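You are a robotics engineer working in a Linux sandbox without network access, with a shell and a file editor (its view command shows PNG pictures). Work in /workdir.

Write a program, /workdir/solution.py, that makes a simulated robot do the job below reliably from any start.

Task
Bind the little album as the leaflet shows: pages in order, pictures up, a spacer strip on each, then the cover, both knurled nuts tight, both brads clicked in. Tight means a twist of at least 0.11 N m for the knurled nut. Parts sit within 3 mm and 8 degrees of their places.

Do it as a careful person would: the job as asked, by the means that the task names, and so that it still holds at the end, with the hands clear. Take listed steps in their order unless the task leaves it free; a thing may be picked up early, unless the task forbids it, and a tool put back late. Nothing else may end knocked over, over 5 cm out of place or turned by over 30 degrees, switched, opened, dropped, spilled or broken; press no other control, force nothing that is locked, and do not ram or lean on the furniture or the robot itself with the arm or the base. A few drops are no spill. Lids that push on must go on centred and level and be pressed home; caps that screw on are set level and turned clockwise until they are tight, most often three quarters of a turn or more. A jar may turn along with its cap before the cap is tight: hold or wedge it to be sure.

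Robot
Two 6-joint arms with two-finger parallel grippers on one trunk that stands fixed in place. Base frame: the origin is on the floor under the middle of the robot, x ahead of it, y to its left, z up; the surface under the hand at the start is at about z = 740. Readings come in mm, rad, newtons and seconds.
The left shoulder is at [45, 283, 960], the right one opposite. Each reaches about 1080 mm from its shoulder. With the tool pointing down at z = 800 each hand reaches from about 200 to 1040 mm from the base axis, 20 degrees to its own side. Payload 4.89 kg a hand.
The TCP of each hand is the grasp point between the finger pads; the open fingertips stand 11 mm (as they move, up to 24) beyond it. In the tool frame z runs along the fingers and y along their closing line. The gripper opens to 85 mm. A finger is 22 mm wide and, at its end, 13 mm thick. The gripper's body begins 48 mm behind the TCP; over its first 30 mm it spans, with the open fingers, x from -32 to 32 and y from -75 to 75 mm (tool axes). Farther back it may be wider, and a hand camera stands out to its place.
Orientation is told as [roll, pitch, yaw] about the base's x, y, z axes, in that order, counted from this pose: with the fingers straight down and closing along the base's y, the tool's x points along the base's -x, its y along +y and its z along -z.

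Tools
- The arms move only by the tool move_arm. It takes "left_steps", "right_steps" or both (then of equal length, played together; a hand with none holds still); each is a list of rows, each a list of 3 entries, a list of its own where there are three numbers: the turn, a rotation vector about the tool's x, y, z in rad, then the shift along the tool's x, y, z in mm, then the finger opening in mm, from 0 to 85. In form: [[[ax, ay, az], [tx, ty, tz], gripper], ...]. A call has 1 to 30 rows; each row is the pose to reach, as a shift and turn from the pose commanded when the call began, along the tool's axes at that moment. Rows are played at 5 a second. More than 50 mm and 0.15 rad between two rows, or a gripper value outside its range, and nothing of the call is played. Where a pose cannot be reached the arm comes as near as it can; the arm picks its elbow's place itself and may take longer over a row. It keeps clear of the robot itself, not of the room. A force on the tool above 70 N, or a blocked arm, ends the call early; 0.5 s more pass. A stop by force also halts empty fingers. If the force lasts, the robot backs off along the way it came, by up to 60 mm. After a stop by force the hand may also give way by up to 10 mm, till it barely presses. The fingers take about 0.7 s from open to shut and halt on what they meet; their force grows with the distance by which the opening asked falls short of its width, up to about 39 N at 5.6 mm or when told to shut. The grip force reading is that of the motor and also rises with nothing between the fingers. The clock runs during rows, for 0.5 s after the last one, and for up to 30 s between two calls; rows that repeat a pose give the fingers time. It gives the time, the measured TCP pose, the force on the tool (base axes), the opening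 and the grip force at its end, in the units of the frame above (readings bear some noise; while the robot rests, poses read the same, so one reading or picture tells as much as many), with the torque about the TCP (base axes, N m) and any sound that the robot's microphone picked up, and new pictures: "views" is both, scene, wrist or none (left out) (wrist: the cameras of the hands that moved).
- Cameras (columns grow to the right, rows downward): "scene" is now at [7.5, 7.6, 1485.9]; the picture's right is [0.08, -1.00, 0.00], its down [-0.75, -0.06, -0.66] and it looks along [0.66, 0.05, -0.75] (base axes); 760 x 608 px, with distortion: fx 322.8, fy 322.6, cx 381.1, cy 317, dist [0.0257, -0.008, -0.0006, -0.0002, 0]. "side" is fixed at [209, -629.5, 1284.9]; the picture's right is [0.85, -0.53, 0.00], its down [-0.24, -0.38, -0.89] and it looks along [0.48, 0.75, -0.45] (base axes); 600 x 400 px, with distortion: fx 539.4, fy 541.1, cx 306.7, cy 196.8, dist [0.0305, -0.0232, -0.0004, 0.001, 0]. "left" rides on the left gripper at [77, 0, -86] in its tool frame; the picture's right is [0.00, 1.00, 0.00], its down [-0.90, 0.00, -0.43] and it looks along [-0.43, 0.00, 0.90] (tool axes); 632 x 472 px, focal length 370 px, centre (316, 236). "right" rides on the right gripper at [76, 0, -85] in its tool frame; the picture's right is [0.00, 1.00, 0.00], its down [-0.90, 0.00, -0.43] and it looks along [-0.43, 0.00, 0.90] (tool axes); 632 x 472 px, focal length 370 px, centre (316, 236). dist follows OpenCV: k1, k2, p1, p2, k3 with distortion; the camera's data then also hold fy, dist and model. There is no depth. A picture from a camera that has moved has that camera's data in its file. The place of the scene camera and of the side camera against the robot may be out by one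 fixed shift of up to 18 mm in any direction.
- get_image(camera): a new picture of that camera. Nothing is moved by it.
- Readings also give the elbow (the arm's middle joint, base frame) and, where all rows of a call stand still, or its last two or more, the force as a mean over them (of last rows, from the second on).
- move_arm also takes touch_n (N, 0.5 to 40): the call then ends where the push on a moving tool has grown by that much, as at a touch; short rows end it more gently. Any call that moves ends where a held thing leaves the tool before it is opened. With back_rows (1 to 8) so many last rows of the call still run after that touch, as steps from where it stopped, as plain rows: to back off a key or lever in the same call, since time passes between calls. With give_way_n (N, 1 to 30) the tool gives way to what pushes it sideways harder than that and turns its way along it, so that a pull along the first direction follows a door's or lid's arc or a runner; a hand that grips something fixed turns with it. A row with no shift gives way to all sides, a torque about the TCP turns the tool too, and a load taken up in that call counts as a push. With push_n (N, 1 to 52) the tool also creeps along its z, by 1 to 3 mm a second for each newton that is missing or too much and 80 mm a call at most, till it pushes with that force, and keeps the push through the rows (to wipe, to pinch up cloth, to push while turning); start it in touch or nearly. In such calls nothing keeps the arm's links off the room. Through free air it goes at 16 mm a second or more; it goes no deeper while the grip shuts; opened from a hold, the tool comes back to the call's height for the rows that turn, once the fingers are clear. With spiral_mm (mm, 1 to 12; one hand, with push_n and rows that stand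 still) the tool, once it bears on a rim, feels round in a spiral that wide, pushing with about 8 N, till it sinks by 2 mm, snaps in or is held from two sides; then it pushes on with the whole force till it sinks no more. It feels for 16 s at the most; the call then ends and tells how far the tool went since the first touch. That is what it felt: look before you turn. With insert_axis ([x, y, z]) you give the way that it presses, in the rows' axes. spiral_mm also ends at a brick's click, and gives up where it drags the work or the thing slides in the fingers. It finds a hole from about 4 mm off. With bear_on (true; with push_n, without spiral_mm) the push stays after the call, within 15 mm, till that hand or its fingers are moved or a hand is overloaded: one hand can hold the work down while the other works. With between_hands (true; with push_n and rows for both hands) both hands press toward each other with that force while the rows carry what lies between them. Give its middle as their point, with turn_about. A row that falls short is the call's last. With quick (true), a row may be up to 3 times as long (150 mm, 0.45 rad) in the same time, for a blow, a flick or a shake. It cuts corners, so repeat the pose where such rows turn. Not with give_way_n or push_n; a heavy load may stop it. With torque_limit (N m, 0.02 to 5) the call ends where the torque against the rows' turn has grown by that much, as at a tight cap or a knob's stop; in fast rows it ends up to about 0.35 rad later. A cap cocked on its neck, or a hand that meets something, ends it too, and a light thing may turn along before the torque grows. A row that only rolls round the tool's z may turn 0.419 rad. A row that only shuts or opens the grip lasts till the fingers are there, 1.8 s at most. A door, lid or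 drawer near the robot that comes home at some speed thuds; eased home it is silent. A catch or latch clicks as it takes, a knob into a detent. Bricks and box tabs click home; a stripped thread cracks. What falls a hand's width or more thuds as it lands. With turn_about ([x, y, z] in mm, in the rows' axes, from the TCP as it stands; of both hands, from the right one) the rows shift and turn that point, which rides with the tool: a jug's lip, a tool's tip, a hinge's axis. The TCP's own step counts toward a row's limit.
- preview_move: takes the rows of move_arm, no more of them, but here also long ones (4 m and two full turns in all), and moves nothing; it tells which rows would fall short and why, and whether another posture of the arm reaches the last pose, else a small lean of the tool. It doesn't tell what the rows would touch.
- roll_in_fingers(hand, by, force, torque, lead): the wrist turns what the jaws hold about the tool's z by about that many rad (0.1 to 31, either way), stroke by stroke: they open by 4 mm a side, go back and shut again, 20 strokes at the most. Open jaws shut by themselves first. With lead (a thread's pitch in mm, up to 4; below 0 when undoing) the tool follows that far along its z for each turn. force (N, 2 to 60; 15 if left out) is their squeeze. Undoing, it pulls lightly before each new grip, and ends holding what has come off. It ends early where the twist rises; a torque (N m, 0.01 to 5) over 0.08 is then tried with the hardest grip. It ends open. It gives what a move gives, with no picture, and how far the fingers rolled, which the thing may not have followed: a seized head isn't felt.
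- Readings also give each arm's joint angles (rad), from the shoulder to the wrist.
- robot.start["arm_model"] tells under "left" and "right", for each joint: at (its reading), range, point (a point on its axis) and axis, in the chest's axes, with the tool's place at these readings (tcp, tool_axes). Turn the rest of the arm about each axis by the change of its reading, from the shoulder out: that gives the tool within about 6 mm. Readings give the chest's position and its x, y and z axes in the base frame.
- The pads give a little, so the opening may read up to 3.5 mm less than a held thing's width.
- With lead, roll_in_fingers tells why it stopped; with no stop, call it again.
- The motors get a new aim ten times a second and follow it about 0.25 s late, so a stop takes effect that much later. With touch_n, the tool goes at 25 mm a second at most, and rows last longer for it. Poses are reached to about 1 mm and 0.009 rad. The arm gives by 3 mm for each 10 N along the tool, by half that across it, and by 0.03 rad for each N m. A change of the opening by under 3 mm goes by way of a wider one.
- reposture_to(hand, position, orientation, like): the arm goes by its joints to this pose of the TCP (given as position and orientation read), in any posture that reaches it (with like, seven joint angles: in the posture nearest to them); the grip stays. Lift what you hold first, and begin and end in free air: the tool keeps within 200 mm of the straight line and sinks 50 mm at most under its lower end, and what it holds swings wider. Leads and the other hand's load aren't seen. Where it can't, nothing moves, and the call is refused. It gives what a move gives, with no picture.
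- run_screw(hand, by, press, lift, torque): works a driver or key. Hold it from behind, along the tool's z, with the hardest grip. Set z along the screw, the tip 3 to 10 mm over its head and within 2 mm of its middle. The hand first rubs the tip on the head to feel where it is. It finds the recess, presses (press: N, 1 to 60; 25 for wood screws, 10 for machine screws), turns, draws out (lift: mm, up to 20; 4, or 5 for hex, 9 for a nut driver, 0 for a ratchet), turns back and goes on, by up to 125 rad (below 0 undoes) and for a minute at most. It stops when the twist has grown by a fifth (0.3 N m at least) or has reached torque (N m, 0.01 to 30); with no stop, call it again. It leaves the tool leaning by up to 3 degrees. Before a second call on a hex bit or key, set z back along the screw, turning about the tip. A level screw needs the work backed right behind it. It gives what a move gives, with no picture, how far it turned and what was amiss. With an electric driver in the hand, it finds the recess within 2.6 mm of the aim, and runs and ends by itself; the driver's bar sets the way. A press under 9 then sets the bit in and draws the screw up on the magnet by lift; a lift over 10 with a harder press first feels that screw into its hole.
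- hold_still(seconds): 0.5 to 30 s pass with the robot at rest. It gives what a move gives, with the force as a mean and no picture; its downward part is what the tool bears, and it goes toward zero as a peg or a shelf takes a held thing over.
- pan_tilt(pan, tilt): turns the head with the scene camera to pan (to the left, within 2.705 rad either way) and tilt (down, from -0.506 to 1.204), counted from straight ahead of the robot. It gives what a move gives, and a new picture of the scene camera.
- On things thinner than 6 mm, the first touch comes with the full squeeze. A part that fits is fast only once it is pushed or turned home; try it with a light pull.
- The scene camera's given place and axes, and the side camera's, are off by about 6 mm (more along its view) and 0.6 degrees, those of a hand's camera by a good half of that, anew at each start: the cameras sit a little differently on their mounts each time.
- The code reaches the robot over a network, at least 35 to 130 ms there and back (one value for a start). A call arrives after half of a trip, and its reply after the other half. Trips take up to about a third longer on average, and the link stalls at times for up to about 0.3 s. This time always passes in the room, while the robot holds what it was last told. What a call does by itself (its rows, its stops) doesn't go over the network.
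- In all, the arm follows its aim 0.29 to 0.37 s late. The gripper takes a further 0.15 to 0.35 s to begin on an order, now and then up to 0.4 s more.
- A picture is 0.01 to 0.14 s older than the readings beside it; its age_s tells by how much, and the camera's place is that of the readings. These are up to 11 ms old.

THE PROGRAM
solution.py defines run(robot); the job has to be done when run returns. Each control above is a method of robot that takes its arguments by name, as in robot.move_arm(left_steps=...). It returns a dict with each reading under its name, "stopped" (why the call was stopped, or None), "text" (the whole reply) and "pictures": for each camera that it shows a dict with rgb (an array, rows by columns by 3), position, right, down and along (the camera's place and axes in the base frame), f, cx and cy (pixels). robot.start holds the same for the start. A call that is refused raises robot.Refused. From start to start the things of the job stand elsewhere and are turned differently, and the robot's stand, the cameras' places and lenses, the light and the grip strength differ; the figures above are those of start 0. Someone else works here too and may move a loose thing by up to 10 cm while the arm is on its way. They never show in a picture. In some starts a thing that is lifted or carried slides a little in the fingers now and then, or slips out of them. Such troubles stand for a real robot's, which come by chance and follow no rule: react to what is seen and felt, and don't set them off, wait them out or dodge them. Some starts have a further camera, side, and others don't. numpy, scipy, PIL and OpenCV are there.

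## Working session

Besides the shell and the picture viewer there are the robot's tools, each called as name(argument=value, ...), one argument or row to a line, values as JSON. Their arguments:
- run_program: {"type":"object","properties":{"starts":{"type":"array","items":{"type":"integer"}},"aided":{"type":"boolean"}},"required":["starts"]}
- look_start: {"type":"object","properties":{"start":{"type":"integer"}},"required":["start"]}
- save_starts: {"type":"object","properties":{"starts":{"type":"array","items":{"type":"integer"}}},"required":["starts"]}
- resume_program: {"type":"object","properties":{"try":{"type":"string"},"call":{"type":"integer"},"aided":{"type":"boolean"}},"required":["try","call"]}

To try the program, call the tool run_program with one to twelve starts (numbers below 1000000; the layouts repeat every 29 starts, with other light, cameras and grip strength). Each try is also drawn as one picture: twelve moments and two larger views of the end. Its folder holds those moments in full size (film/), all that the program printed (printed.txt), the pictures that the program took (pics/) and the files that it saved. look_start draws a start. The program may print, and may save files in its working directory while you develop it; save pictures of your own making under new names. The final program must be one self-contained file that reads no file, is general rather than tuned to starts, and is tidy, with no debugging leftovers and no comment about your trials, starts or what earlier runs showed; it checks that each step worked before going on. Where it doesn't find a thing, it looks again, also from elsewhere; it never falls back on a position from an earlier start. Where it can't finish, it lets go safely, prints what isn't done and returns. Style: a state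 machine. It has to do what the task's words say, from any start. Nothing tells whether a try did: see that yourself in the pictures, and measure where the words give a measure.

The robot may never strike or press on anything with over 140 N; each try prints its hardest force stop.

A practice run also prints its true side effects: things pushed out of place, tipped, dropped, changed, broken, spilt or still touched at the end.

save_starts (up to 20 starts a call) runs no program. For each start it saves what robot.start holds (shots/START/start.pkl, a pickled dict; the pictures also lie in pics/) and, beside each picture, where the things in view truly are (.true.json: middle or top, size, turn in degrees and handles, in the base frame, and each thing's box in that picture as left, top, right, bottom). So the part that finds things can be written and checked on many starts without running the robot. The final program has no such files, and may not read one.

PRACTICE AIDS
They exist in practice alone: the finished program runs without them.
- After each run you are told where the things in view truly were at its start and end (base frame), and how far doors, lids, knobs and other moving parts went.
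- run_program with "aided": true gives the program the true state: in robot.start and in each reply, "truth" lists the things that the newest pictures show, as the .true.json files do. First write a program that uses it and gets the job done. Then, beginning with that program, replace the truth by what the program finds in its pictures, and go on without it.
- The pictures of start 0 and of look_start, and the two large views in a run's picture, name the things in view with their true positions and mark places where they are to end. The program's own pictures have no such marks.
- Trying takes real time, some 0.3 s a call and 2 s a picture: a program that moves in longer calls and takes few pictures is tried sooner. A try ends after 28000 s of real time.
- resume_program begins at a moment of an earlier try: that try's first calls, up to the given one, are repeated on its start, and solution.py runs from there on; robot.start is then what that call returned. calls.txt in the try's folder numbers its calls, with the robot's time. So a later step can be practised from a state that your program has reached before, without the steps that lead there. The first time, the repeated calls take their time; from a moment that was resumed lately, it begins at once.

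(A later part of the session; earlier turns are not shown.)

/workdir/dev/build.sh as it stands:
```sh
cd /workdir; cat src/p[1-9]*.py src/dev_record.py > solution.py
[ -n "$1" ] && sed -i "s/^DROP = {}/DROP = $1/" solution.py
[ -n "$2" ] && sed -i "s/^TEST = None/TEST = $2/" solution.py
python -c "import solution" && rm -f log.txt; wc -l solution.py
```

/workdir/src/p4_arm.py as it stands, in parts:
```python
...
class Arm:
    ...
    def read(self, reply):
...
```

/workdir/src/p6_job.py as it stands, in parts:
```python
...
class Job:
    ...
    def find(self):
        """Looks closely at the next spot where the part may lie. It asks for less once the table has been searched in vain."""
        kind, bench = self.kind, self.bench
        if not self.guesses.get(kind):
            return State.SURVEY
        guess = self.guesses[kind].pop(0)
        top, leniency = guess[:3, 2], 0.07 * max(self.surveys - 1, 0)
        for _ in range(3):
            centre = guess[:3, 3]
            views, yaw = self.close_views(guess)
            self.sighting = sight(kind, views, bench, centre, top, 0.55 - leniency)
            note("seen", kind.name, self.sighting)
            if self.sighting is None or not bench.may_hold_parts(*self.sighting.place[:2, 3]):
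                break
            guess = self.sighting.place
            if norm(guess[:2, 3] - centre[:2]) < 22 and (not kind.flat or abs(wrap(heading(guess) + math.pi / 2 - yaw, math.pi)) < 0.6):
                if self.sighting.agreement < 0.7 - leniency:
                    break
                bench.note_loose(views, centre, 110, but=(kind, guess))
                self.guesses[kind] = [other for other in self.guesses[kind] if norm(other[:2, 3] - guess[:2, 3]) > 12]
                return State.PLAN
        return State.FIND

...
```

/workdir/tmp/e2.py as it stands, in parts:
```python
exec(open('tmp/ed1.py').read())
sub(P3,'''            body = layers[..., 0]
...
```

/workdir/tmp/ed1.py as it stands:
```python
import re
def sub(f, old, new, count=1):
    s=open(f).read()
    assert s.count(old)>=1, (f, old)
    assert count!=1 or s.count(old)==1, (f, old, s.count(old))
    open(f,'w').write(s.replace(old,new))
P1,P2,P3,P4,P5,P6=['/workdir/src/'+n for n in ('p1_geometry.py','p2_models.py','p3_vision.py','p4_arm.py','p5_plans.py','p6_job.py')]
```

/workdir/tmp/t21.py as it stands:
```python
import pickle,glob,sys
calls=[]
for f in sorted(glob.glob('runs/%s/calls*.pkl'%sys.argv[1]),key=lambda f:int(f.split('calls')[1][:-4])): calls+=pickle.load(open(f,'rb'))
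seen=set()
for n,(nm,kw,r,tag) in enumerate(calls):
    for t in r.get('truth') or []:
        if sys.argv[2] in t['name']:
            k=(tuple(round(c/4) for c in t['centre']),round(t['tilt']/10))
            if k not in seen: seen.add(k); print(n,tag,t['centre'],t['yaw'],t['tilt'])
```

run_program(
  starts=[29,30,36,37],
  aided=true,
)

```text
start 29: the program ran to its end; ended at 186 s after 74 calls; force stops 0; side effects: none; picture: runs/024_start29/film.png
truly, at the start (base frame, mm): red page middle [701.0, 400.0, 761.0], turned -90.0 degrees; spacer strip middle [790.0, 71.0, 751.0], turned -87.0 degrees; yellow page middle [598.0, 257.0, 761.0], turned -90.0 degrees; spacer strip middle [710.0, -102.0, 756.0], turned 180.0 degrees; blue page middle [804.0, 257.0, 761.0], turned -90.0 degrees; spacer strip middle [567.0, 53.0, 751.0], turned 1.0 degrees; green page middle [598.0, 400.0, 761.0], turned -90.0 degrees; spacer strip middle [625.0, 117.0, 751.0], turned 147.0 degrees; purple page middle [701.0, 257.0, 761.0], turned -90.0 degrees; spacer strip middle [794.0, -265.0, 748.0], turned 169.0 degrees; front cover middle [804.0, 400.0, 761.0], turned -90.0 degrees; knurled nut middle [782.0, -47.0, 755.0], turned -82.0 degrees; knurled nut middle [774.0, -143.0, 755.0], turned -40.0 degrees; daisy brad middle [826.0, -218.0, 757.0], turned -175.0 degrees; daisy brad middle [823.0, -144.0, 757.0], turned 31.0 degrees; album project board middle [693.0, 105.0, 750.0], turned -90.0 degrees
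truly, at the end (base frame, mm): red page middle [701.0, 400.0, 761.0], turned -90.0 degrees; spacer strip middle [790.0, 71.0, 751.0], turned -86.0 degrees; yellow page middle [598.0, 257.0, 761.0], turned -90.0 degrees; spacer strip middle [710.0, -102.0, 756.0], turned 180.0 degrees; blue page middle [804.0, 257.0, 761.0], turned -90.0 degrees; spacer strip middle [567.0, 53.0, 751.0], turned 1.0 degrees; green page middle [598.0, 400.0, 761.0], turned -90.0 degrees; spacer strip middle [625.0, 117.0, 751.0], turned 147.0 degrees; purple page middle [701.0, 257.0, 761.0], turned -90.0 degrees; spacer strip middle [794.0, -265.0, 748.0], turned 169.0 degrees; front cover middle [804.0, 400.0, 761.0], turned -90.0 degrees; knurled nut middle [782.0, -44.0, 755.0], turned 22.0 degrees; knurled nut middle [774.0, -143.0, 755.0], turned -40.0 degrees; daisy brad middle [826.0, -218.0, 757.0], turned -175.0 degrees; daisy brad middle [823.0, -144.0, 757.0], turned 31.0 degrees; album leaflet middle [983.0, 105.0, 873.0], turned -90.0 degrees

start 30: the program ran to its end; ended at 192 s after 81 calls; force stops 0; side effects: none; picture: runs/024_start30/film.png
truly, at the start (base frame, mm): red page middle [801.0, 200.0, 761.0], turned -90.0 degrees; spacer strip middle [694.0, -96.0, 751.0], turned -32.0 degrees; yellow page middle [698.0, 57.0, 761.0], turned -90.0 degrees; spacer strip middle [654.0, -306.0, 751.0], turned 107.0 degrees; blue page middle [904.0, 57.0, 761.0], turned -90.0 degrees; spacer strip middle [699.0, -157.0, 751.0], turned 154.0 degrees; green page middle [698.0, 200.0, 761.0], turned -90.0 degrees; spacer strip middle [924.0, -90.0, 751.0], turned -75.0 degrees; purple page middle [801.0, 57.0, 761.0], turned -90.0 degrees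; spacer strip middle [909.0, -300.0, 759.0], turned 31.0 degrees; front cover middle [904.0, 200.0, 761.0], turned -90.0 degrees; knurled nut middle [700.0, -412.0, 755.0], turned -145.0 degrees; knurled nut middle [913.0, -440.0, 755.0], turned -21.0 degrees; daisy brad middle [979.0, -226.0, 752.0], turned -87.0 degrees; daisy brad middle [645.0, -409.0, 757.0], turned -8.0 degrees
truly, at the end (base frame, mm): red page middle [801.0, 200.0, 761.0], turned -90.0 degrees; spacer strip middle [694.0, -96.0, 751.0], turned -32.0 degrees; yellow page middle [698.0, 57.0, 761.0], turned -90.0 degrees; spacer strip middle [654.0, -306.0, 751.0], turned 107.0 degrees; blue page middle [904.0, 57.0, 761.0], turned -90.0 degrees; spacer strip middle [699.0, -157.0, 751.0], turned 154.0 degrees; green page middle [698.0, 200.0, 761.0], turned -90.0 degrees; spacer strip middle [924.0, -90.0, 751.0], turned -75.0 degrees; purple page middle [801.0, 57.0, 761.0], turned -90.0 degrees; spacer strip middle [909.0, -300.0, 759.0], turned 31.0 degrees; front cover middle [904.0, 200.0, 761.0], turned -90.0 degrees; knurled nut middle [693.0, -396.0, 755.0], turned -157.0 degrees; knurled nut middle [913.0, -440.0, 755.0], turned -21.0 degrees; daisy brad middle [979.0, -226.0, 752.0], turned -87.0 degrees; daisy brad middle [645.0, -409.0, 757.0], turned -8.0 degrees; folded teal baby t-shirt middle [808.0, -756.0, 770.0], turned -89.0 degrees

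start 36: the program ran to its end; ended at 115 s after 41 calls; force stops 0; side effects: none; picture: runs/024_start36/film.png
truly, at the start (base frame, mm): red page middle [601.0, 300.0, 761.0], turned -90.0 degrees; spacer strip middle [624.0, -265.0, 751.0], turned -166.0 degrees; yellow page middle [498.0, 157.0, 761.0], turned -90.0 degrees; spacer strip middle [485.0, 5.0, 751.0], turned 6.0 degrees; blue page middle [704.0, 157.0, 761.0], turned -90.0 degrees; spacer strip middle [736.0, 2.0, 751.0], turned 94.0 degrees; green page middle [498.0, 300.0, 761.0], turned -90.0 degrees; spacer strip middle [440.0, -179.0, 751.0], turned 130.0 degrees; purple page middle [601.0, 157.0, 761.0], turned -90.0 degrees; spacer strip middle [695.0, -129.0, 751.0], turned -79.0 degrees; front cover middle [704.0, 300.0, 761.0], turned -90.0 degrees; knurled nut middle [689.0, 24.0, 755.0], turned -60.0 degrees; knurled nut middle [437.0, -119.0, 755.0], turned 19.0 degrees; daisy brad middle [490.0, 69.0, 757.0], turned -22.0 degrees; daisy brad middle [532.0, -391.0, 748.0], turned -140.0 degrees; back cover middle [633.0, 5.0, 778.0], turned -90.0 degrees
truly, at the end (base frame, mm): red page middle [601.0, 300.0, 761.0], turned -90.0 degrees; spacer strip middle [624.0, -265.0, 751.0], turned -166.0 degrees; yellow page middle [498.0, 157.0, 761.0], turned -90.0 degrees; spacer strip middle [485.0, 5.0, 751.0], turned 6.0 degrees; blue page middle [704.0, 157.0, 761.0], turned -90.0 degrees; spacer strip middle [736.0, 2.0, 751.0], turned 94.0 degrees; green page middle [498.0, 300.0, 761.0], turned -90.0 degrees; spacer strip middle [440.0, -179.0, 751.0], turned 130.0 degrees; purple page middle [601.0, 157.0, 761.0], turned -90.0 degrees; spacer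 strip middle [695.0, -129.0, 751.0], turned -79.0 degrees; front cover middle [704.0, 300.0, 761.0], turned -90.0 degrees; knurled nut middle [545.0, -48.0, 760.0], turned -91.0 degrees; knurled nut middle [437.0, -119.0, 755.0], turned 19.0 degrees; daisy brad middle [490.0, 69.0, 757.0], turned -22.0 degrees; daisy brad middle [532.0, -391.0, 748.0], turned -140.0 degrees; album project board middle [593.0, 5.0, 750.0], turned -90.0 degrees

start 37: the program ran to its end; ended at 232 s after 95 calls; force stops 0; side effects: none; picture: runs/024_start37/film.png
truly, at the start (base frame, mm): red page middle [801.0, 400.0, 761.0], turned -90.0 degrees; spacer strip middle [725.0, -283.0, 748.0], turned -94.0 degrees; yellow page middle [698.0, 257.0, 761.0], turned -90.0 degrees; spacer strip middle [928.0, -20.0, 756.0], turned -94.0 degrees; blue page middle [904.0, 257.0, 761.0], turned -90.0 degrees; spacer strip middle [851.0, -285.0, 747.0], turned -138.0 degrees; green page middle [698.0, 400.0, 761.0], turned -90.0 degrees; spacer strip middle [952.0, -209.0, 751.0], turned -56.0 degrees; purple page middle [801.0, 257.0, 761.0], turned -90.0 degrees; spacer strip middle [899.0, -155.0, 751.0], turned 75.0 degrees; front cover middle [904.0, 400.0, 761.0], turned -90.0 degrees; knurled nut middle [894.0, -3.0, 755.0], turned -34.0 degrees; knurled nut middle [705.0, -250.0, 755.0], turned 78.0 degrees; daisy brad middle [722.0, 140.0, 757.0], turned 28.0 degrees; daisy brad middle [842.0, -50.0, 757.0], turned -77.0 degrees
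truly, at the end (base frame, mm): red page middle [801.0, 400.0, 761.0], turned -90.0 degrees; spacer strip middle [725.0, -283.0, 748.0], turned -94.0 degrees; yellow page middle [698.0, 257.0, 761.0], turned -90.0 degrees; spacer strip middle [929.0, -20.0, 756.0], turned -94.0 degrees; blue page middle [904.0, 257.0, 761.0], turned -90.0 degrees; spacer strip middle [851.0, -285.0, 747.0], turned -138.0 degrees; green page middle [698.0, 400.0, 761.0], turned -90.0 degrees; spacer strip middle [952.0, -209.0, 751.0], turned -56.0 degrees; purple page middle [801.0, 257.0, 761.0], turned -90.0 degrees; spacer strip middle [899.0, -155.0, 751.0], turned 75.0 degrees; front cover middle [904.0, 400.0, 761.0], turned -90.0 degrees; knurled nut middle [740.0, 58.0, 755.0], turned -112.0 degrees; knurled nut middle [705.0, -250.0, 755.0], turned 78.0 degrees; daisy brad middle [722.0, 140.0, 757.0], turned 28.0 degrees; daisy brad middle [842.0, -50.0, 757.0], turned -77.0 degrees; album project board middle [793.0, 105.0, 750.0], turned -90.0 degrees
```

```bash
cd /workdir; for s in 29 30 36 37; do echo == $s; grep -v "^   #" runs/024_start$s/log.txt | sed -n '/^FIND/,$p' | cut -c1-200; python tmp/t21.py 024_start$s "knurled nut" | head -30; done
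```

```text
== 29
FIND knurled nut #18
SURVEY knurled nut #18
 * survey knurled nut [(0.91, array([  48. , -152.5])), (0.91, array([  39. , -248.5])), (0.74, array([-154.5,  200. ])), (0.72, array([-115.5,  200. ])), (0.69, array([-117. ,  105.5])), (0.67, array
FIND knurled nut #26
 * seen knurled nut at [  48.04 -152.41    6.  ] yaw 0.81 tilt 0.00 level True agr 0.97
PLAN knurled nut #28
 * plan right at [  30.15 -152.78   25.21] ang [ 0.02  0.02 -0.75] w 22.3 open 34.3 cost 6.5 -> ASIDE [  50.   -150.     13.09] yaw -1.83 tilt 1.64
PICK knurled nut #28
 * before [1.82 0.41 0.  ] 0.000 0.894
SET_ASIDE knurled nut #32
FIND knurled nut #36
 * seen knurled nut at [  47.9  -151.15   10.67] yaw -2.63 tilt 1.57 level False agr 0.76
PLAN knurled nut #39
 * plan right at [  41.31 -139.33   25.2 ] ang [ 2.08 -0.66 -0.37] w 22.4 open 34.4 cost 4.0 -> ASIDE [  50.   -150.     10.85] yaw 2.37 tilt 0.07
PICK knurled nut #39
 * before [-0.28  0.7   0.  ] 0.000 0.764
SET_ASIDE knurled nut #46
FIND knurled nut #50
 * seen knurled nut at [  49.71 -150.46    6.  ] yaw 3.14 tilt 3.14 level True agr 0.91
PLAN knurled nut #53
 * plan right at [  62.36 -163.11   25.21] ang [-0.79  0.53  0.53] w 22.3 open 34.3 cost 6.5 -> ASIDE [  50.   -150.     13.09] yaw -1.59 tilt 1.64
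PICK knurled nut #53
 * before [ 1.34 -0.63  0.  ] 0.000 0.881
SET_ASIDE knurled nut #57
FIND knurled nut #61
 * seen knurled nut at [  48.56 -149.17   11.74] yaw 0.91 tilt 1.55 level False agr 0.73
PLAN knurled nut #64
 * plan right at [  53.48 -153.01   26.52] ang [-0.66  0.25  0.32] w 22.4 open 34.4 cost 3.7 -> ASIDE [  50.   -150.     13.64] yaw 1.57 tilt 0.40
PICK knurled nut #64
 * before [0.5  0.13 0.  ] 0.000 0.754
SET_ASIDE knurled nut #68
FIND knurled nut #72
 * seen knurled nut at [  48.55 -149.27    6.  ] yaw 0.00 tilt 0.00 level True agr 0.98
PLAN knurled nut #75
 * plan right at [  48.55 -149.27   27.12] ang [0.79 0.   0.  ] w 22.3 open 34.3 cost 0.3 -> seat [ 20. -36.  52.] yaw 0.00 tilt 0.00
 * upright after 5
cpu 22.922215558
0  [782.0, -47.0, 755.0] -82.0 0
0  [774.0, -143.0, 755.0] -40.0 0
32 set_aside [783.0, -48.0, 776.0] -76.0 5
33 set_aside [783.0, -43.0, 775.0] -154.0 87
34 set_aside [783.0, -43.0, 761.0] -154.0 87
35 set_aside [781.0, -45.0, 760.0] -150.0 90
46 set_aside [781.0, -45.0, 785.0] -150.0 90
47 set_aside [784.0, -45.0, 776.0] 114.0 175
48 set_aside [784.0, -45.0, 762.0] 114.0 175
49 set_aside [784.0, -45.0, 755.0] 115.0 180
57 set_aside [784.0, -45.0, 815.0] 115.0 179
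68 set_aside [782.0, -44.0, 783.0] 56.0 91
69 set_aside [786.0, -45.0, 777.0] 26.0 24
70 set_aside [785.0, -44.0, 762.0] 26.0 25
71 set_aside [782.0, -44.0, 755.0] 22.0 0
== 30
FIND knurled nut #18
SURVEY knurled nut #18
 * survey knurled nut [(0.91, array([-130.5, -316. ])), (0.91, array([  81., -343.])), (0.78, array([-156. ,  198.5])), (0.73, array([-115.5,  198.5])), (0.73, array([-115.5,  104. ])), (0.7, array([-
FIND knurled nut #26
 * seen knurled nut at [-131.57 -317.59    6.  ] yaw 2.35 tilt 0.00 level True agr 0.98
PLAN knurled nut #28
 * plan right at [-113.67 -317.73   25.21] ang [-0.01  0.01  0.75] w 22.3 open 34.3 cost 6.5 -> ASIDE [-140.   -300.     13.09] yaw -2.36 tilt 1.64
PICK knurled nut #28
 * before [ 0.66 -0.48  0.  ] 0.000 0.918
SET_ASIDE knurled nut #35
FIND knurled nut #39
 * seen knurled nut at [-140.35 -302.02    9.35] yaw 1.66 tilt 1.59 level False agr 0.74
PLAN knurled nut #42
 * plan right at [-125.63 -300.83   25.2 ] ang [ 0.08 -0.06  0.75] w 22.4 open 34.4 cost 3.9 -> ASIDE [-140.   -300.      9.52] yaw 2.38 tilt 0.09
PICK knurled nut #42
 * before [ 0.21 -0.06  0.  ] 0.000 0.734
SET_ASIDE knurled nut #46
FIND knurled nut #50
 * seen knurled nut at [-140.43 -300.29    6.  ] yaw 3.14 tilt 3.14 level True agr 0.91
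PLAN knurled nut #53
 * plan right at [-127.78 -312.94   25.21] ang [-0.79  0.53  0.53] w 22.3 open 34.3 cost 6.5 -> ASIDE [-140.   -300.     13.09] yaw -1.59 tilt 1.64
PICK knurled nut #53
 * before [ 0.76 -1.66  0.  ] 0.000 0.082
FIND knurled nut #54
 * seen knurled nut at [-140.68 -300.58    6.  ] yaw -2.36 tilt 3.14 level True agr 0.91
PLAN knurled nut #56
 * plan right at [-122.79 -300.58   25.21] ang [ 0.   -0.    0.75] w 22.3 open 34.3 cost 6.5 -> ASIDE [-140.   -300.     13.09] yaw -0.79 tilt 1.64
PICK knurled nut #56
 * before [ 1.56 -0.44  0.  ] 0.000 0.858
SET_ASIDE knurled nut #63
FIND knurled nut #67
 * seen knurled nut at [-140.7  -301.47   11.45] yaw 1.71 tilt 1.54 level False agr 0.73
PLAN knurled nut #70
 * plan right at [-128.   -299.72   25.2 ] ang [ 0.14 -0.1   0.74] w 22.4 open 34.4 cost 3.9 -> ASIDE [-140.   -300.     11.62] yaw 2.37 tilt 0.04
PICK knurled nut #70
 * before [ 0.39 -0.63  0.  ] 0.000 0.666
SET_ASIDE knurled nut #75
FIND knurled nut #79
 * seen knurled nut at [-139.28 -301.92    6.  ] yaw 1.57 tilt 0.00 level True agr 0.98
PLAN knurled nut #82
 * plan right at [-139.28 -301.92   27.12] ang [-0.79  0.    0.  ] w 22.3 open 34.3 cost 0.3 -> seat [ 20. -36.  52.] yaw 2.09 tilt 0.00
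 * upright after 6
cpu 27.626103474
0  [700.0, -412.0, 755.0] -145.0 0
0  [913.0, -440.0, 755.0] -21.0 0
35 set_aside [699.0, -412.0, 777.0] -146.0 0
36 set_aside [692.0, -394.0, 778.0] -96.0 86
37 set_aside [693.0, -395.0, 762.0] -96.0 86
46 set_aside [691.0, -397.0, 786.0] -87.0 90
47 set_aside [691.0, -394.0, 774.0] 23.0 176
48 set_aside [692.0, -394.0, 759.0] 23.0 176
49 set_aside [692.0, -395.0, 755.0] 24.0 180
63 set_aside [692.0, -395.0, 779.0] 24.0 180
65 set_aside [694.0, -395.0, 763.0] 81.0 94
66 set_aside [690.0, -395.0, 760.0] 91.0 90
75 set_aside [689.0, -396.0, 785.0] 96.0 90
76 set_aside [694.0, -395.0, 774.0] -156.0 4
77 set_aside [693.0, -395.0, 759.0] -156.0 4
78 set_aside [693.0, -396.0, 755.0] -157.0 0
== 36
FIND knurled nut #18
SURVEY knurled nut #18
 * survey knurled nut [(0.91, array([55.5, 20. ])), (0.9, array([-195., -124.])), (0.76, array([-154.5,  200. ])), (0.73, array([-117.,  200.])), (0.7, array([-115.5,  104. ])), (0.69, array([-154.5, 
FIND knurled nut #26
 * seen knurled nut at [56.   19.16  6.  ] yaw 0.00 tilt 0.00 level True agr 0.98
PLAN knurled nut #28
 * plan right at [45.32 22.02 25.21] ang [-0.26 -0.19 -0.72] w 22.3 open 34.3 cost 6.9 -> ASIDE [-90.   -50.    13.09] yaw -0.26 tilt 1.64
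PICK knurled nut #28
 * before [ 0.89 -0.15  0.  ] 0.000 0.904
SET_ASIDE knurled nut #32
FIND knurled nut #37
 * seen knurled nut at [-87.72 -53.63  10.14] yaw -1.45 tilt 1.62 level False agr 0.70
FIND knurled nut #40
 * seen knurled nut at [-195.52 -124.22    6.  ] yaw -0.80 tilt 0.00 level True agr 0.96
PLAN knurled nut #42
 * plan right at [-195.52 -124.22   27.12] ang [-0.02  0.    0.  ] w 22.3 open 34.3 cost 0.5 -> seat [ 20. -36.  52.] yaw -1.05 tilt 0.00
 * upright after 2
cpu 17.1433246
0  [689.0, 24.0, 755.0] -60.0 0
0  [437.0, -119.0, 755.0] 19.0 0
32 set_aside [689.0, 24.0, 822.0] -60.0 0
33 set_aside [543.0, -44.0, 777.0] -86.0 86
34 set_aside [544.0, -44.0, 766.0] -86.0 86
36 set_aside [545.0, -48.0, 760.0] -91.0 90
== 37
FIND knurled nut #18
SURVEY knurled nut #18
 * survey knurled nut [(0.92, array([  61.5, -109. ])), (0.9, array([-126. , -353.5])), (0.76, array([-154.5,  200. ])), (0.73, array([-115.5,  200. ])), (0.71, array([-115.5,  104. ])), (0.7, array([
FIND knurled nut #26
 * seen knurled nut at [  61.06 -107.91    6.  ] yaw 0.00 tilt 0.00 level True agr 0.97
PLAN knurled nut #28
 * plan right at [  43.78 -112.54   25.21] ang [ 0.26  0.19 -0.72] w 22.3 open 34.3 cost 6.5 -> ASIDE [-90.   -50.    13.09] yaw -0.79 tilt 1.64
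PICK knurled nut #28
 * before [1.97 0.26 0.  ] 0.000 0.936
SET_ASIDE knurled nut #35
FIND knurled nut #39
 * seen knurled nut at [-88.35 -49.28  10.19] yaw -2.56 tilt 1.57 level False agr 0.78
PLAN knurled nut #42
 * plan right at [-96.03 -37.59  25.2 ] ang [ 2.15 -0.63 -0.41] w 22.4 open 34.4 cost 4.0 -> ASIDE [-90.   -50.    10.37] yaw 2.37 tilt 0.07
PICK knurled nut #42
 * before [0.02 0.26 0.  ] 0.000 0.769
SET_ASIDE knurled nut #48
FIND knurled nut #52
 * seen knurled nut at [-90.43 -49.43   6.  ] yaw 3.14 tilt 3.14 level True agr 0.88
PLAN knurled nut #55
 * plan right at [-77.77 -62.09  25.21] ang [-0.79  0.53  0.53] w 22.3 open 34.3 cost 6.5 -> ASIDE [-90.   -50.    13.09] yaw -1.59 tilt 1.64
PICK knurled nut #55
 * before [3.2  3.93 0.  ] 0.000 0.029
FIND knurled nut #56
 * seen knurled nut at [-90.59 -50.08   6.  ] yaw 3.14 tilt 3.14 level True agr 0.90
PLAN knurled nut #58
 * plan right at [-107.87  -54.71   25.21] ang [ 0.26  0.19 -0.72] w 22.3 open 34.3 cost 6.5 -> ASIDE [-90.   -50.    13.09] yaw -0.79 tilt 1.64
PICK knurled nut #58
 * before [-1.26 -0.46  0.  ] 0.000 0.743
FIND knurled nut #66
 * seen knurled nut at [-81.21 -48.18   6.  ] yaw -0.79 tilt 3.14 level True agr 0.88
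PLAN knurled nut #69
 * plan right at [-96.71 -57.13  25.21] ang [ 0.52  0.38 -0.65] w 22.3 open 34.3 cost 6.6 -> ASIDE [-90.   -50.    13.09] yaw 0.54 tilt 1.64
PICK knurled nut #69
 * before [-1.03 -0.5   0.  ] 0.000 0.747
SET_ASIDE knurled nut #75
FIND knurled nut #79
 * seen knurled nut at [-91.79 -50.03  10.76] yaw 0.84 tilt 1.41 level False agr 0.83
PLAN knurled nut #82
 * plan right at [-86.91 -54.56  26.52] ang [-0.75  0.27  0.29] w 22.4 open 34.4 cost 3.5 -> ASIDE [-90.   -50.    12.86] yaw 0.79 tilt 0.26
PICK knurled nut #82
 * before [0.47 0.15 0.  ] 0.000 0.859
SET_ASIDE knurled nut #89
FIND knurled nut #93
 * seen knurled nut at [-92.96 -47.01   6.  ] yaw 0.00 tilt 0.00 level True agr 0.97
PLAN knurled nut #96
 * plan left at [-92.96 -47.01  27.12] ang [-0.78  0.    0.  ] w 22.3 open 34.3 cost 1.8 -> seat [ 20. -36.  52.] yaw 0.00 tilt 0.00
 * upright after 7
cpu 34.903970806
0  [894.0, -3.0, 755.0] -34.0 0
0  [705.0, -250.0, 755.0] 78.0 0
35 set_aside [895.0, -2.0, 776.0] -41.0 5
36 set_aside [742.0, 56.0, 776.0] -142.0 87
37 set_aside [742.0, 56.0, 760.0] -142.0 87
48 set_aside [744.0, 57.0, 785.0] -145.0 90
49 set_aside [744.0, 54.0, 776.0] 113.0 176
50 set_aside [744.0, 55.0, 760.0] 113.0 176
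51 set_aside [743.0, 55.0, 755.0] 112.0 180
64 pick [752.0, 57.0, 755.0] 101.0 180
75 set_aside [752.0, 57.0, 778.0] 102.0 180
78 set_aside [740.0, 56.0, 760.0] -134.0 90
89 set_aside [740.0, 56.0, 784.0] -133.0 90
90 set_aside [742.0, 55.0, 775.0] -116.0 24
91 set_aside [743.0, 55.0, 761.0] -116.0 24
92 set_aside [740.0, 58.0, 755.0] -112.0 0
```

```bash
cd /workdir && python dev/rec.py runs/024_start30 3 0.8 - 53 56 37 38 70 68; sed -n '/^PICK knurled nut #58/,/^FIND/p' runs/024_start37/log.txt | cut -c1-260
```

```text
PICK knurled nut #58
   #58 t155 r n7 g34 {'views': 'wrist'} [723.9, 49.9, 801.8] [0.002, -0.752, 0.267] w 34.5 0.0 F [0.3, 0.2, 0.1] Tz 0.02 
 * before [-1.26 -0.46  0.  ] 0.000 0.743
   #59 t157 r n2 g34  [724.9, 51.4, 801.9] [0.002, -0.752, 0.267] w 34.5 0.1 F [0.2, -0.2, 0.4] Tz -0.01 
   #60 t159 r n10 g34 {'touch_n': 3} [726.3, 51.3, 773.5] [0.0, -0.752, 0.267] w 34.5 0.0 F [0.2, -0.3, 1.1] Tz -0.01 
   #61 t160 r n2 g34  [725.0, 50.4, 773.4] [0.0, -0.752, 0.258] w 34.5 0.1 F [0.1, 0.3, 0.7] Tz -0.04 
   #62 t162 r n2 g34  [725.4, 50.3, 775.0] [0.003, -0.747, 0.263] w 34.5 0.0 F [0.1, 0.4, 0.1] Tz -0.02 
   #63 t163 r n2 g34  [725.6, 50.3, 773.7] [0.003, -0.747, 0.263] w 34.5 0.0 F [0.1, -1.1, 0.7] Tz -0.02 
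   #64 t168 r n1 g0  [725.2, 50.5, 775.2] [0.003, -0.749, 0.264] w 0.1 11.7 F [-0.2, 0.1, 3.1] Tz 0.02 
   #65 t170 r n1 g30  [725.6, 49.8, 773.8] [-0.004, -0.749, 0.269] w 29.8 0.1 F [1.5, -0.2, 0.0] Tz 0.0 
FIND knurled nut #66
```

View /workdir/tmp/m.png

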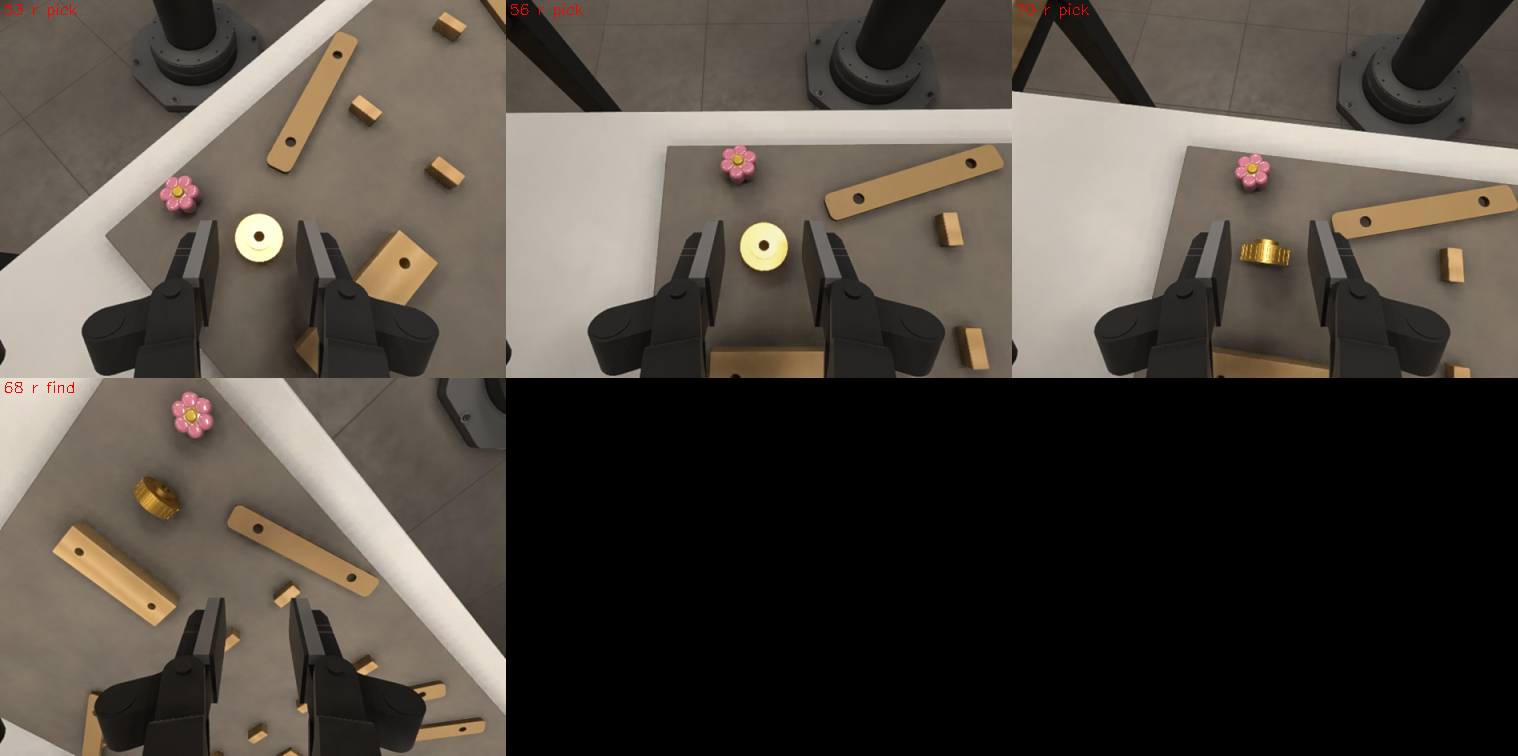

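```bash
cd /workdir && python - <<'E'
exec(open('tmp/ed1.py').read())
sub(P6,"if self.sighting.agreement < 0.7 - leniency:","if self.sighting.agreement < (0.7 if self.sighting.level else 0.62) - leniency:")
E
sh dev/build.sh
```

```text
1786 solution.py
```

run_program(
  starts=[34,46,49,54,57,82,84,85],
  aided=true,
)

```text
start 34: the program ran to its end; ended at 966 s after 432 calls; force stops 0; side effects: none; picture: runs/025_start34/film.png
truly, at the start (base frame, mm): red page middle [701.0, 300.0, 761.0], turned -90.0 degrees; spacer strip middle [610.0, -20.0, 751.0], turned 41.0 degrees; yellow page middle [598.0, 157.0, 761.0], turned -90.0 degrees; spacer strip middle [724.0, -270.0, 751.0], turned -83.0 degrees; blue page middle [804.0, 157.0, 761.0], turned -90.0 degrees; spacer strip middle [672.0, -347.0, 751.0], turned 86.0 degrees; green page middle [598.0, 300.0, 761.0], turned -90.0 degrees; spacer strip middle [583.0, -374.0, 749.0], turned 99.0 degrees; purple page middle [701.0, 157.0, 761.0], turned -90.0 degrees; spacer strip middle [691.0, -174.0, 757.0], turned 146.0 degrees; front cover middle [804.0, 300.0, 761.0], turned -90.0 degrees; knurled nut middle [792.0, -400.0, 746.0], turned 166.0 degrees; knurled nut middle [834.0, -34.0, 755.0], turned -20.0 degrees; daisy brad middle [780.0, -85.0, 757.0], turned 23.0 degrees; daisy brad middle [791.0, -46.0, 757.0], turned 21.0 degrees; album project board middle [693.0, 5.0, 750.0], turned -90.0 degrees
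truly, at the end (base frame, mm): red page middle [734.0, 5.0, 758.0], turned -90.0 degrees; spacer strip middle [753.0, 5.0, 760.0], turned 90.0 degrees; yellow page middle [733.0, 6.0, 765.0], turned -90.0 degrees; spacer strip middle [753.0, 5.0, 774.0], turned -90.0 degrees; blue page middle [734.0, 5.0, 772.0], turned -90.0 degrees; spacer strip middle [753.0, 5.0, 781.0], turned 91.0 degrees; green page middle [734.0, 5.0, 779.0], turned -90.0 degrees; spacer strip middle [753.0, 5.0, 788.0], turned 90.0 degrees; purple page middle [733.0, 5.0, 786.0], turned -90.0 degrees; spacer strip middle [752.0, 6.0, 767.0], turned -90.0 degrees; front cover middle [733.0, 6.0, 793.0], turned -90.0 degrees; knurled nut middle [753.0, 42.0, 801.0], turned 102.0 degrees; knurled nut middle [753.0, -30.0, 801.0], turned -92.0 degrees; daisy brad middle [719.0, -35.0, 798.0], turned -30.0 degrees; daisy brad middle [719.0, 47.0, 798.0], turned 30.0 degrees; folded teal baby t-shirt middle [707.0, -656.0, 770.0], turned -89.0 degrees
The album is bound.

start 46: the program ran to its end; ended at 1074 s after 454 calls; force stops 0; side effects: none; picture: runs/025_start46/film.png
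truly, at the start (base frame, mm): red page middle [651.0, 200.0, 761.0], turned -90.0 degrees; spacer strip middle [574.0, -284.0, 756.0], turned 100.0 degrees; yellow page middle [548.0, 57.0, 761.0], turned -90.0 degrees; spacer strip middle [594.0, -149.0, 756.0], turned 71.0 degrees; blue page middle [754.0, 57.0, 761.0], turned -90.0 degrees; spacer strip middle [748.0, -107.0, 751.0], turned -101.0 degrees; green page middle [548.0, 200.0, 761.0], turned -90.0 degrees; spacer strip middle [633.0, -439.0, 751.0], turned 84.0 degrees; purple page middle [651.0, 57.0, 761.0], turned -90.0 degrees; spacer strip middle [677.0, -509.0, 742.0], turned 45.0 degrees; front cover middle [754.0, 200.0, 761.0], turned -90.0 degrees; knurled nut middle [511.0, -238.0, 755.0], turned -152.0 degrees; knurled nut middle [789.0, -413.0, 755.0], turned 115.0 degrees; daisy brad middle [488.0, -185.0, 757.0], turned 87.0 degrees; daisy brad middle [530.0, -107.0, 757.0], turned 77.0 degrees; album project board middle [643.0, -95.0, 750.0], turned -90.0 degrees
truly, at the end (base frame, mm): red page middle [678.0, -94.0, 758.0], turned -90.0 degrees; spacer strip middle [698.0, -95.0, 774.0], turned 90.0 degrees; yellow page middle [678.0, -95.0, 765.0], turned -90.0 degrees; spacer strip middle [699.0, -95.0, 767.0], turned 90.0 degrees; blue page middle [679.0, -94.0, 772.0], turned -90.0 degrees; spacer strip middle [698.0, -94.0, 760.0], turned -90.0 degrees; green page middle [679.0, -94.0, 779.0], turned -91.0 degrees; spacer strip middle [699.0, -95.0, 781.0], turned 90.0 degrees; purple page middle [679.0, -95.0, 786.0], turned -90.0 degrees; spacer strip middle [698.0, -95.0, 788.0], turned 90.0 degrees; front cover middle [679.0, -94.0, 793.0], turned -91.0 degrees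; knurled nut middle [698.0, -58.0, 801.0], turned 147.0 degrees; knurled nut middle [699.0, -130.0, 801.0], turned 66.0 degrees; daisy brad middle [665.0, -53.0, 798.0], turned 91.0 degrees; daisy brad middle [664.0, -135.0, 798.0], turned 90.0 degrees; folded teal baby t-shirt middle [657.0, -756.0, 770.0], turned -89.0 degrees
The album is bound.

start 49: the program ran to its end; ended at 1018 s after 436 calls; force stops 0; side effects: none; picture: runs/025_start49/film.png
truly, at the start (base frame, mm): red page middle [701.0, 300.0, 761.0], turned -90.0 degrees; spacer strip middle [594.0, -213.0, 758.0], turned -81.0 degrees; yellow page middle [598.0, 157.0, 761.0], turned -90.0 degrees; spacer strip middle [816.0, -196.0, 760.0], turned -72.0 degrees; blue page middle [804.0, 157.0, 761.0], turned -90.0 degrees; spacer strip middle [804.0, -350.0, 751.0], turned -68.0 degrees; green page middle [598.0, 300.0, 761.0], turned -90.0 degrees; spacer strip middle [533.0, -238.0, 751.0], turned 109.0 degrees; purple page middle [701.0, 157.0, 761.0], turned -90.0 degrees; spacer strip middle [532.0, -77.0, 751.0], turned 65.0 degrees; front cover middle [804.0, 300.0, 761.0], turned -90.0 degrees; knurled nut middle [617.0, -336.0, 755.0], turned -68.0 degrees; knurled nut middle [570.0, -328.0, 755.0], turned 45.0 degrees; daisy brad middle [833.0, -66.0, 757.0], turned -156.0 degrees; daisy brad middle [676.0, -106.0, 757.0], turned -154.0 degrees; album project board middle [693.0, 5.0, 750.0], turned -90.0 degrees
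truly, at the end (base frame, mm): red page middle [732.0, 5.0, 758.0], turned -89.0 degrees; spacer strip middle [753.0, 5.0, 774.0], turned -90.0 degrees; yellow page middle [733.0, 4.0, 765.0], turned -89.0 degrees; spacer strip middle [752.0, 5.0, 767.0], turned -90.0 degrees; blue page middle [733.0, 5.0, 772.0], turned -89.0 degrees; spacer strip middle [753.0, 4.0, 788.0], turned -89.0 degrees; green page middle [733.0, 5.0, 779.0], turned -89.0 degrees; spacer strip middle [752.0, 6.0, 781.0], turned 90.0 degrees; purple page middle [732.0, 5.0, 786.0], turned -90.0 degrees; spacer strip middle [752.0, 5.0, 760.0], turned 91.0 degrees; front cover middle [732.0, 5.0, 793.0], turned -90.0 degrees; knurled nut middle [753.0, -31.0, 801.0], turned -134.0 degrees; knurled nut middle [752.0, 41.0, 801.0], turned -35.0 degrees; daisy brad middle [718.0, 46.0, 798.0], turned -150.0 degrees; daisy brad middle [719.0, -36.0, 798.0], turned -149.0 degrees; folded teal baby t-shirt middle [708.0, -656.0, 770.0], turned -89.0 degrees
The album is bound.

start 54: the program ran to its end; ended at 1016 s after 444 calls; force stops 0; side effects: none; picture: runs/025_start54/film.png
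truly, at the start (base frame, mm): red page middle [701.0, 400.0, 761.0], turned -90.0 degrees; spacer strip middle [557.0, 135.0, 751.0], turned -117.0 degrees; yellow page middle [598.0, 257.0, 761.0], turned -90.0 degrees; spacer strip middle [576.0, -78.0, 758.0], turned 139.0 degrees; blue page middle [804.0, 257.0, 761.0], turned -90.0 degrees; spacer strip middle [647.0, 63.0, 751.0], turned -102.0 degrees; green page middle [598.0, 400.0, 761.0], turned -90.0 degrees; spacer strip middle [855.0, -200.0, 751.0], turned -59.0 degrees; purple page middle [701.0, 257.0, 761.0], turned -90.0 degrees; spacer strip middle [770.0, -309.0, 742.0], turned 29.0 degrees; front cover middle [804.0, 400.0, 761.0], turned -90.0 degrees; knurled nut middle [709.0, -161.0, 755.0], turned 29.0 degrees; knurled nut middle [597.0, -187.0, 755.0], turned 159.0 degrees; daisy brad middle [548.0, 21.0, 757.0], turned -26.0 degrees; daisy brad middle [831.0, 44.0, 757.0], turned 43.0 degrees; folded teal baby t-shirt middle [707.0, -556.0, 770.0], turned -89.0 degrees
truly, at the end (base frame, mm): red page middle [732.0, 106.0, 758.0], turned -90.0 degrees; spacer strip middle [752.0, 105.0, 767.0], turned -91.0 degrees; yellow page middle [732.0, 105.0, 765.0], turned -91.0 degrees; spacer strip middle [752.0, 105.0, 774.0], turned 89.0 degrees; blue page middle [732.0, 106.0, 772.0], turned -91.0 degrees; spacer strip middle [752.0, 105.0, 760.0], turned -91.0 degrees; green page middle [733.0, 105.0, 779.0], turned -91.0 degrees; spacer strip middle [752.0, 105.0, 781.0], turned -90.0 degrees; purple page middle [733.0, 106.0, 786.0], turned -90.0 degrees; spacer strip middle [753.0, 106.0, 788.0], turned 90.0 degrees; front cover middle [732.0, 105.0, 793.0], turned -90.0 degrees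; knurled nut middle [752.0, 142.0, 801.0], turned -50.0 degrees; knurled nut middle [752.0, 70.0, 801.0], turned 115.0 degrees; daisy brad middle [718.0, 146.0, 798.0], turned -30.0 degrees; daisy brad middle [718.0, 64.0, 798.0], turned 29.0 degrees; folded teal baby t-shirt middle [707.0, -556.0, 770.0], turned -89.0 degrees
The album is bound.

start 57: the program ran to its end; ended at 975 s after 403 calls; force stops 0; side effects: none; picture: runs/025_start57/film.png
truly, at the start (base frame, mm): red page middle [701.0, 350.0, 761.0], turned -90.0 degrees; spacer strip middle [726.0, -148.0, 751.0], turned 119.0 degrees; yellow page middle [598.0, 207.0, 761.0], turned -90.0 degrees; spacer strip middle [694.0, -347.0, 747.0], turned -118.0 degrees; blue page middle [804.0, 207.0, 761.0], turned -90.0 degrees; spacer strip middle [827.0, -257.0, 751.0], turned 84.0 degrees; green page middle [598.0, 350.0, 761.0], turned -90.0 degrees; spacer strip middle [560.0, -178.0, 751.0], turned -34.0 degrees; purple page middle [701.0, 207.0, 761.0], turned -90.0 degrees; spacer strip middle [585.0, 73.0, 751.0], turned 75.0 degrees; front cover middle [804.0, 350.0, 761.0], turned -90.0 degrees; knurled nut middle [739.0, -91.0, 755.0], turned 88.0 degrees; knurled nut middle [574.0, -212.0, 755.0], turned -47.0 degrees; daisy brad middle [662.0, 54.0, 757.0], turned -130.0 degrees; daisy brad middle [770.0, -33.0, 757.0], turned 112.0 degrees; album project board middle [693.0, 55.0, 750.0], turned -90.0 degrees
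truly, at the end (base frame, mm): red page middle [730.0, 49.0, 758.0], turned -90.0 degrees; spacer strip middle [750.0, 49.0, 767.0], turned 90.0 degrees; yellow page middle [731.0, 48.0, 765.0], turned -90.0 degrees; spacer strip middle [751.0, 49.0, 788.0], turned -90.0 degrees; blue page middle [731.0, 48.0, 772.0], turned -89.0 degrees; spacer strip middle [751.0, 50.0, 781.0], turned 90.0 degrees; green page middle [731.0, 49.0, 779.0], turned -89.0 degrees; spacer strip middle [750.0, 48.0, 774.0], turned -90.0 degrees; purple page middle [730.0, 48.0, 786.0], turned -90.0 degrees; spacer strip middle [751.0, 49.0, 760.0], turned 90.0 degrees; front cover middle [730.0, 48.0, 792.0], turned -90.0 degrees; knurled nut middle [750.0, 13.0, 801.0], turned 8.0 degrees; knurled nut middle [750.0, 85.0, 801.0], turned -140.0 degrees; daisy brad middle [716.0, 89.0, 798.0], turned -151.0 degrees; daisy brad middle [716.0, 7.0, 798.0], turned 150.0 degrees; folded teal baby t-shirt middle [707.0, -606.0, 770.0], turned -89.0 degrees
The album is bound.

start 82: the program ran to its end; ended at 1196 s after 498 calls; force stops 0; side effects: none; picture: runs/025_start82/film.png
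truly, at the start (base frame, mm): red page middle [801.0, 200.0, 761.0], turned -90.0 degrees; spacer strip middle [807.0, -470.0, 749.0], turned -65.0 degrees; yellow page middle [698.0, 57.0, 761.0], turned -90.0 degrees; spacer strip middle [917.0, -92.0, 751.0], turned -65.0 degrees; blue page middle [904.0, 57.0, 761.0], turned -90.0 degrees; spacer strip middle [704.0, -241.0, 756.0], turned -112.0 degrees; green page middle [698.0, 200.0, 761.0], turned -90.0 degrees; spacer strip middle [895.0, -293.0, 757.0], turned 143.0 degrees; purple page middle [801.0, 57.0, 761.0], turned -90.0 degrees; spacer strip middle [932.0, -392.0, 751.0], turned -169.0 degrees; front cover middle [904.0, 200.0, 761.0], turned -90.0 degrees; knurled nut middle [701.0, -446.0, 755.0], turned -174.0 degrees; knurled nut middle [941.0, -271.0, 755.0], turned 77.0 degrees; daisy brad middle [680.0, -149.0, 757.0], turned -132.0 degrees; daisy brad middle [904.0, -473.0, 748.0], turned -130.0 degrees
truly, at the end (base frame, mm): red page middle [832.0, -97.0, 758.0], turned -90.0 degrees; spacer strip middle [852.0, -97.0, 788.0], turned -90.0 degrees; yellow page middle [832.0, -98.0, 765.0], turned -89.0 degrees; spacer strip middle [851.0, -98.0, 760.0], turned 90.0 degrees; blue page middle [832.0, -97.0, 772.0], turned -89.0 degrees; spacer strip middle [852.0, -97.0, 767.0], turned -89.0 degrees; green page middle [832.0, -96.0, 779.0], turned -90.0 degrees; spacer strip middle [851.0, -97.0, 774.0], turned -90.0 degrees; purple page middle [832.0, -97.0, 786.0], turned -90.0 degrees; spacer strip middle [852.0, -97.0, 781.0], turned -90.0 degrees; front cover middle [832.0, -97.0, 793.0], turned -90.0 degrees; knurled nut middle [852.0, -61.0, 801.0], turned 168.0 degrees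; knurled nut middle [852.0, -133.0, 801.0], turned 8.0 degrees; daisy brad middle [818.0, -138.0, 798.0], turned 151.0 degrees; daisy brad middle [818.0, -56.0, 798.0], turned -150.0 degrees; folded teal baby t-shirt middle [807.0, -756.0, 770.0], turned -89.0 degrees
The album is bound.

start 84: the program ran to its end; ended at 1049 s after 455 calls; force stops 0; side effects: none; picture: runs/025_start84/film.png
truly, at the start (base frame, mm): red page middle [801.0, 400.0, 761.0], turned -90.0 degrees; spacer strip middle [820.0, -247.0, 751.0], turned 129.0 degrees; yellow page middle [698.0, 257.0, 761.0], turned -90.0 degrees; spacer strip middle [681.0, 112.0, 751.0], turned 67.0 degrees; blue page middle [904.0, 257.0, 761.0], turned -90.0 degrees; spacer strip middle [734.0, 53.0, 751.0], turned -162.0 degrees; green page middle [698.0, 400.0, 761.0], turned -90.0 degrees; spacer strip middle [714.0, -67.0, 751.0], turned -99.0 degrees; purple page middle [801.0, 257.0, 761.0], turned -90.0 degrees; spacer strip middle [940.0, 57.0, 751.0], turned 63.0 degrees; front cover middle [904.0, 400.0, 761.0], turned -90.0 degrees; knurled nut middle [1013.0, -157.0, 746.0], turned -9.0 degrees; knurled nut middle [668.0, -179.0, 755.0], turned -107.0 degrees; daisy brad middle [949.0, -39.0, 757.0], turned -122.0 degrees; daisy brad middle [807.0, -145.0, 757.0], turned -99.0 degrees; album project board middle [793.0, 105.0, 750.0], turned -90.0 degrees
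truly, at the end (base frame, mm): red page middle [834.0, 105.0, 758.0], turned -90.0 degrees; spacer strip middle [853.0, 105.0, 788.0], turned 90.0 degrees; yellow page middle [833.0, 104.0, 765.0], turned -89.0 degrees; spacer strip middle [853.0, 106.0, 774.0], turned 90.0 degrees; blue page middle [834.0, 105.0, 772.0], turned -89.0 degrees; spacer strip middle [853.0, 105.0, 760.0], turned -89.0 degrees; green page middle [833.0, 106.0, 779.0], turned -90.0 degrees; spacer strip middle [853.0, 106.0, 781.0], turned -90.0 degrees; purple page middle [834.0, 104.0, 786.0], turned -90.0 degrees; spacer strip middle [853.0, 105.0, 767.0], turned 91.0 degrees; front cover middle [833.0, 105.0, 793.0], turned -90.0 degrees; knurled nut middle [854.0, 69.0, 801.0], turned -91.0 degrees; knurled nut middle [853.0, 141.0, 801.0], turned 176.0 degrees; daisy brad middle [820.0, 64.0, 798.0], turned -151.0 degrees; daisy brad middle [819.0, 146.0, 798.0], turned -89.0 degrees; folded teal baby t-shirt middle [807.0, -556.0, 770.0], turned -89.0 degrees
The album is bound.

start 85: the program ran to its end; ended at 1173 s after 504 calls; force stops 0; side effects: none; picture: runs/025_start85/film.png
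truly, at the start (base frame, mm): red page middle [801.0, 350.0, 761.0], turned -90.0 degrees; spacer strip middle [697.0, -62.0, 757.0], turned -83.0 degrees; yellow page middle [698.0, 207.0, 761.0], turned -90.0 degrees; spacer strip middle [652.0, 57.0, 751.0], turned -85.0 degrees; blue page middle [904.0, 207.0, 761.0], turned -90.0 degrees; spacer strip middle [904.0, -308.0, 750.0], turned 62.0 degrees; green page middle [698.0, 350.0, 761.0], turned -90.0 degrees; spacer strip middle [890.0, -69.0, 757.0], turned 146.0 degrees; purple page middle [801.0, 207.0, 761.0], turned -90.0 degrees; spacer strip middle [732.0, -345.0, 747.0], turned -54.0 degrees; front cover middle [904.0, 350.0, 761.0], turned -90.0 degrees; knurled nut middle [939.0, 24.0, 755.0], turned -122.0 degrees; knurled nut middle [830.0, -176.0, 755.0], turned 119.0 degrees; daisy brad middle [964.0, -226.0, 748.0], turned 55.0 degrees; daisy brad middle [770.0, 5.0, 757.0], turned -89.0 degrees; album project board middle [793.0, 55.0, 750.0], turned -90.0 degrees
truly, at the end (base frame, mm): red page middle [835.0, 56.0, 758.0], turned -90.0 degrees; spacer strip middle [854.0, 55.0, 767.0], turned -91.0 degrees; yellow page middle [834.0, 54.0, 765.0], turned -90.0 degrees; spacer strip middle [854.0, 55.0, 774.0], turned -91.0 degrees; blue page middle [835.0, 55.0, 772.0], turned -91.0 degrees; spacer strip middle [854.0, 55.0, 781.0], turned 89.0 degrees; green page middle [834.0, 55.0, 779.0], turned -91.0 degrees; spacer strip middle [855.0, 55.0, 760.0], turned 90.0 degrees; purple page middle [835.0, 56.0, 786.0], turned -92.0 degrees; spacer strip middle [855.0, 55.0, 788.0], turned -90.0 degrees; front cover middle [835.0, 56.0, 793.0], turned -90.0 degrees; knurled nut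 middle [855.0, 91.0, 801.0], turned 162.0 degrees; knurled nut middle [854.0, 19.0, 801.0], turned 54.0 degrees; daisy brad middle [821.0, 97.0, 798.0], turned 30.0 degrees; daisy brad middle [820.0, 15.0, 798.0], turned -91.0 degrees; folded teal baby t-shirt middle [807.0, -606.0, 770.0], turned -89.0 degrees
The album is bound.
```

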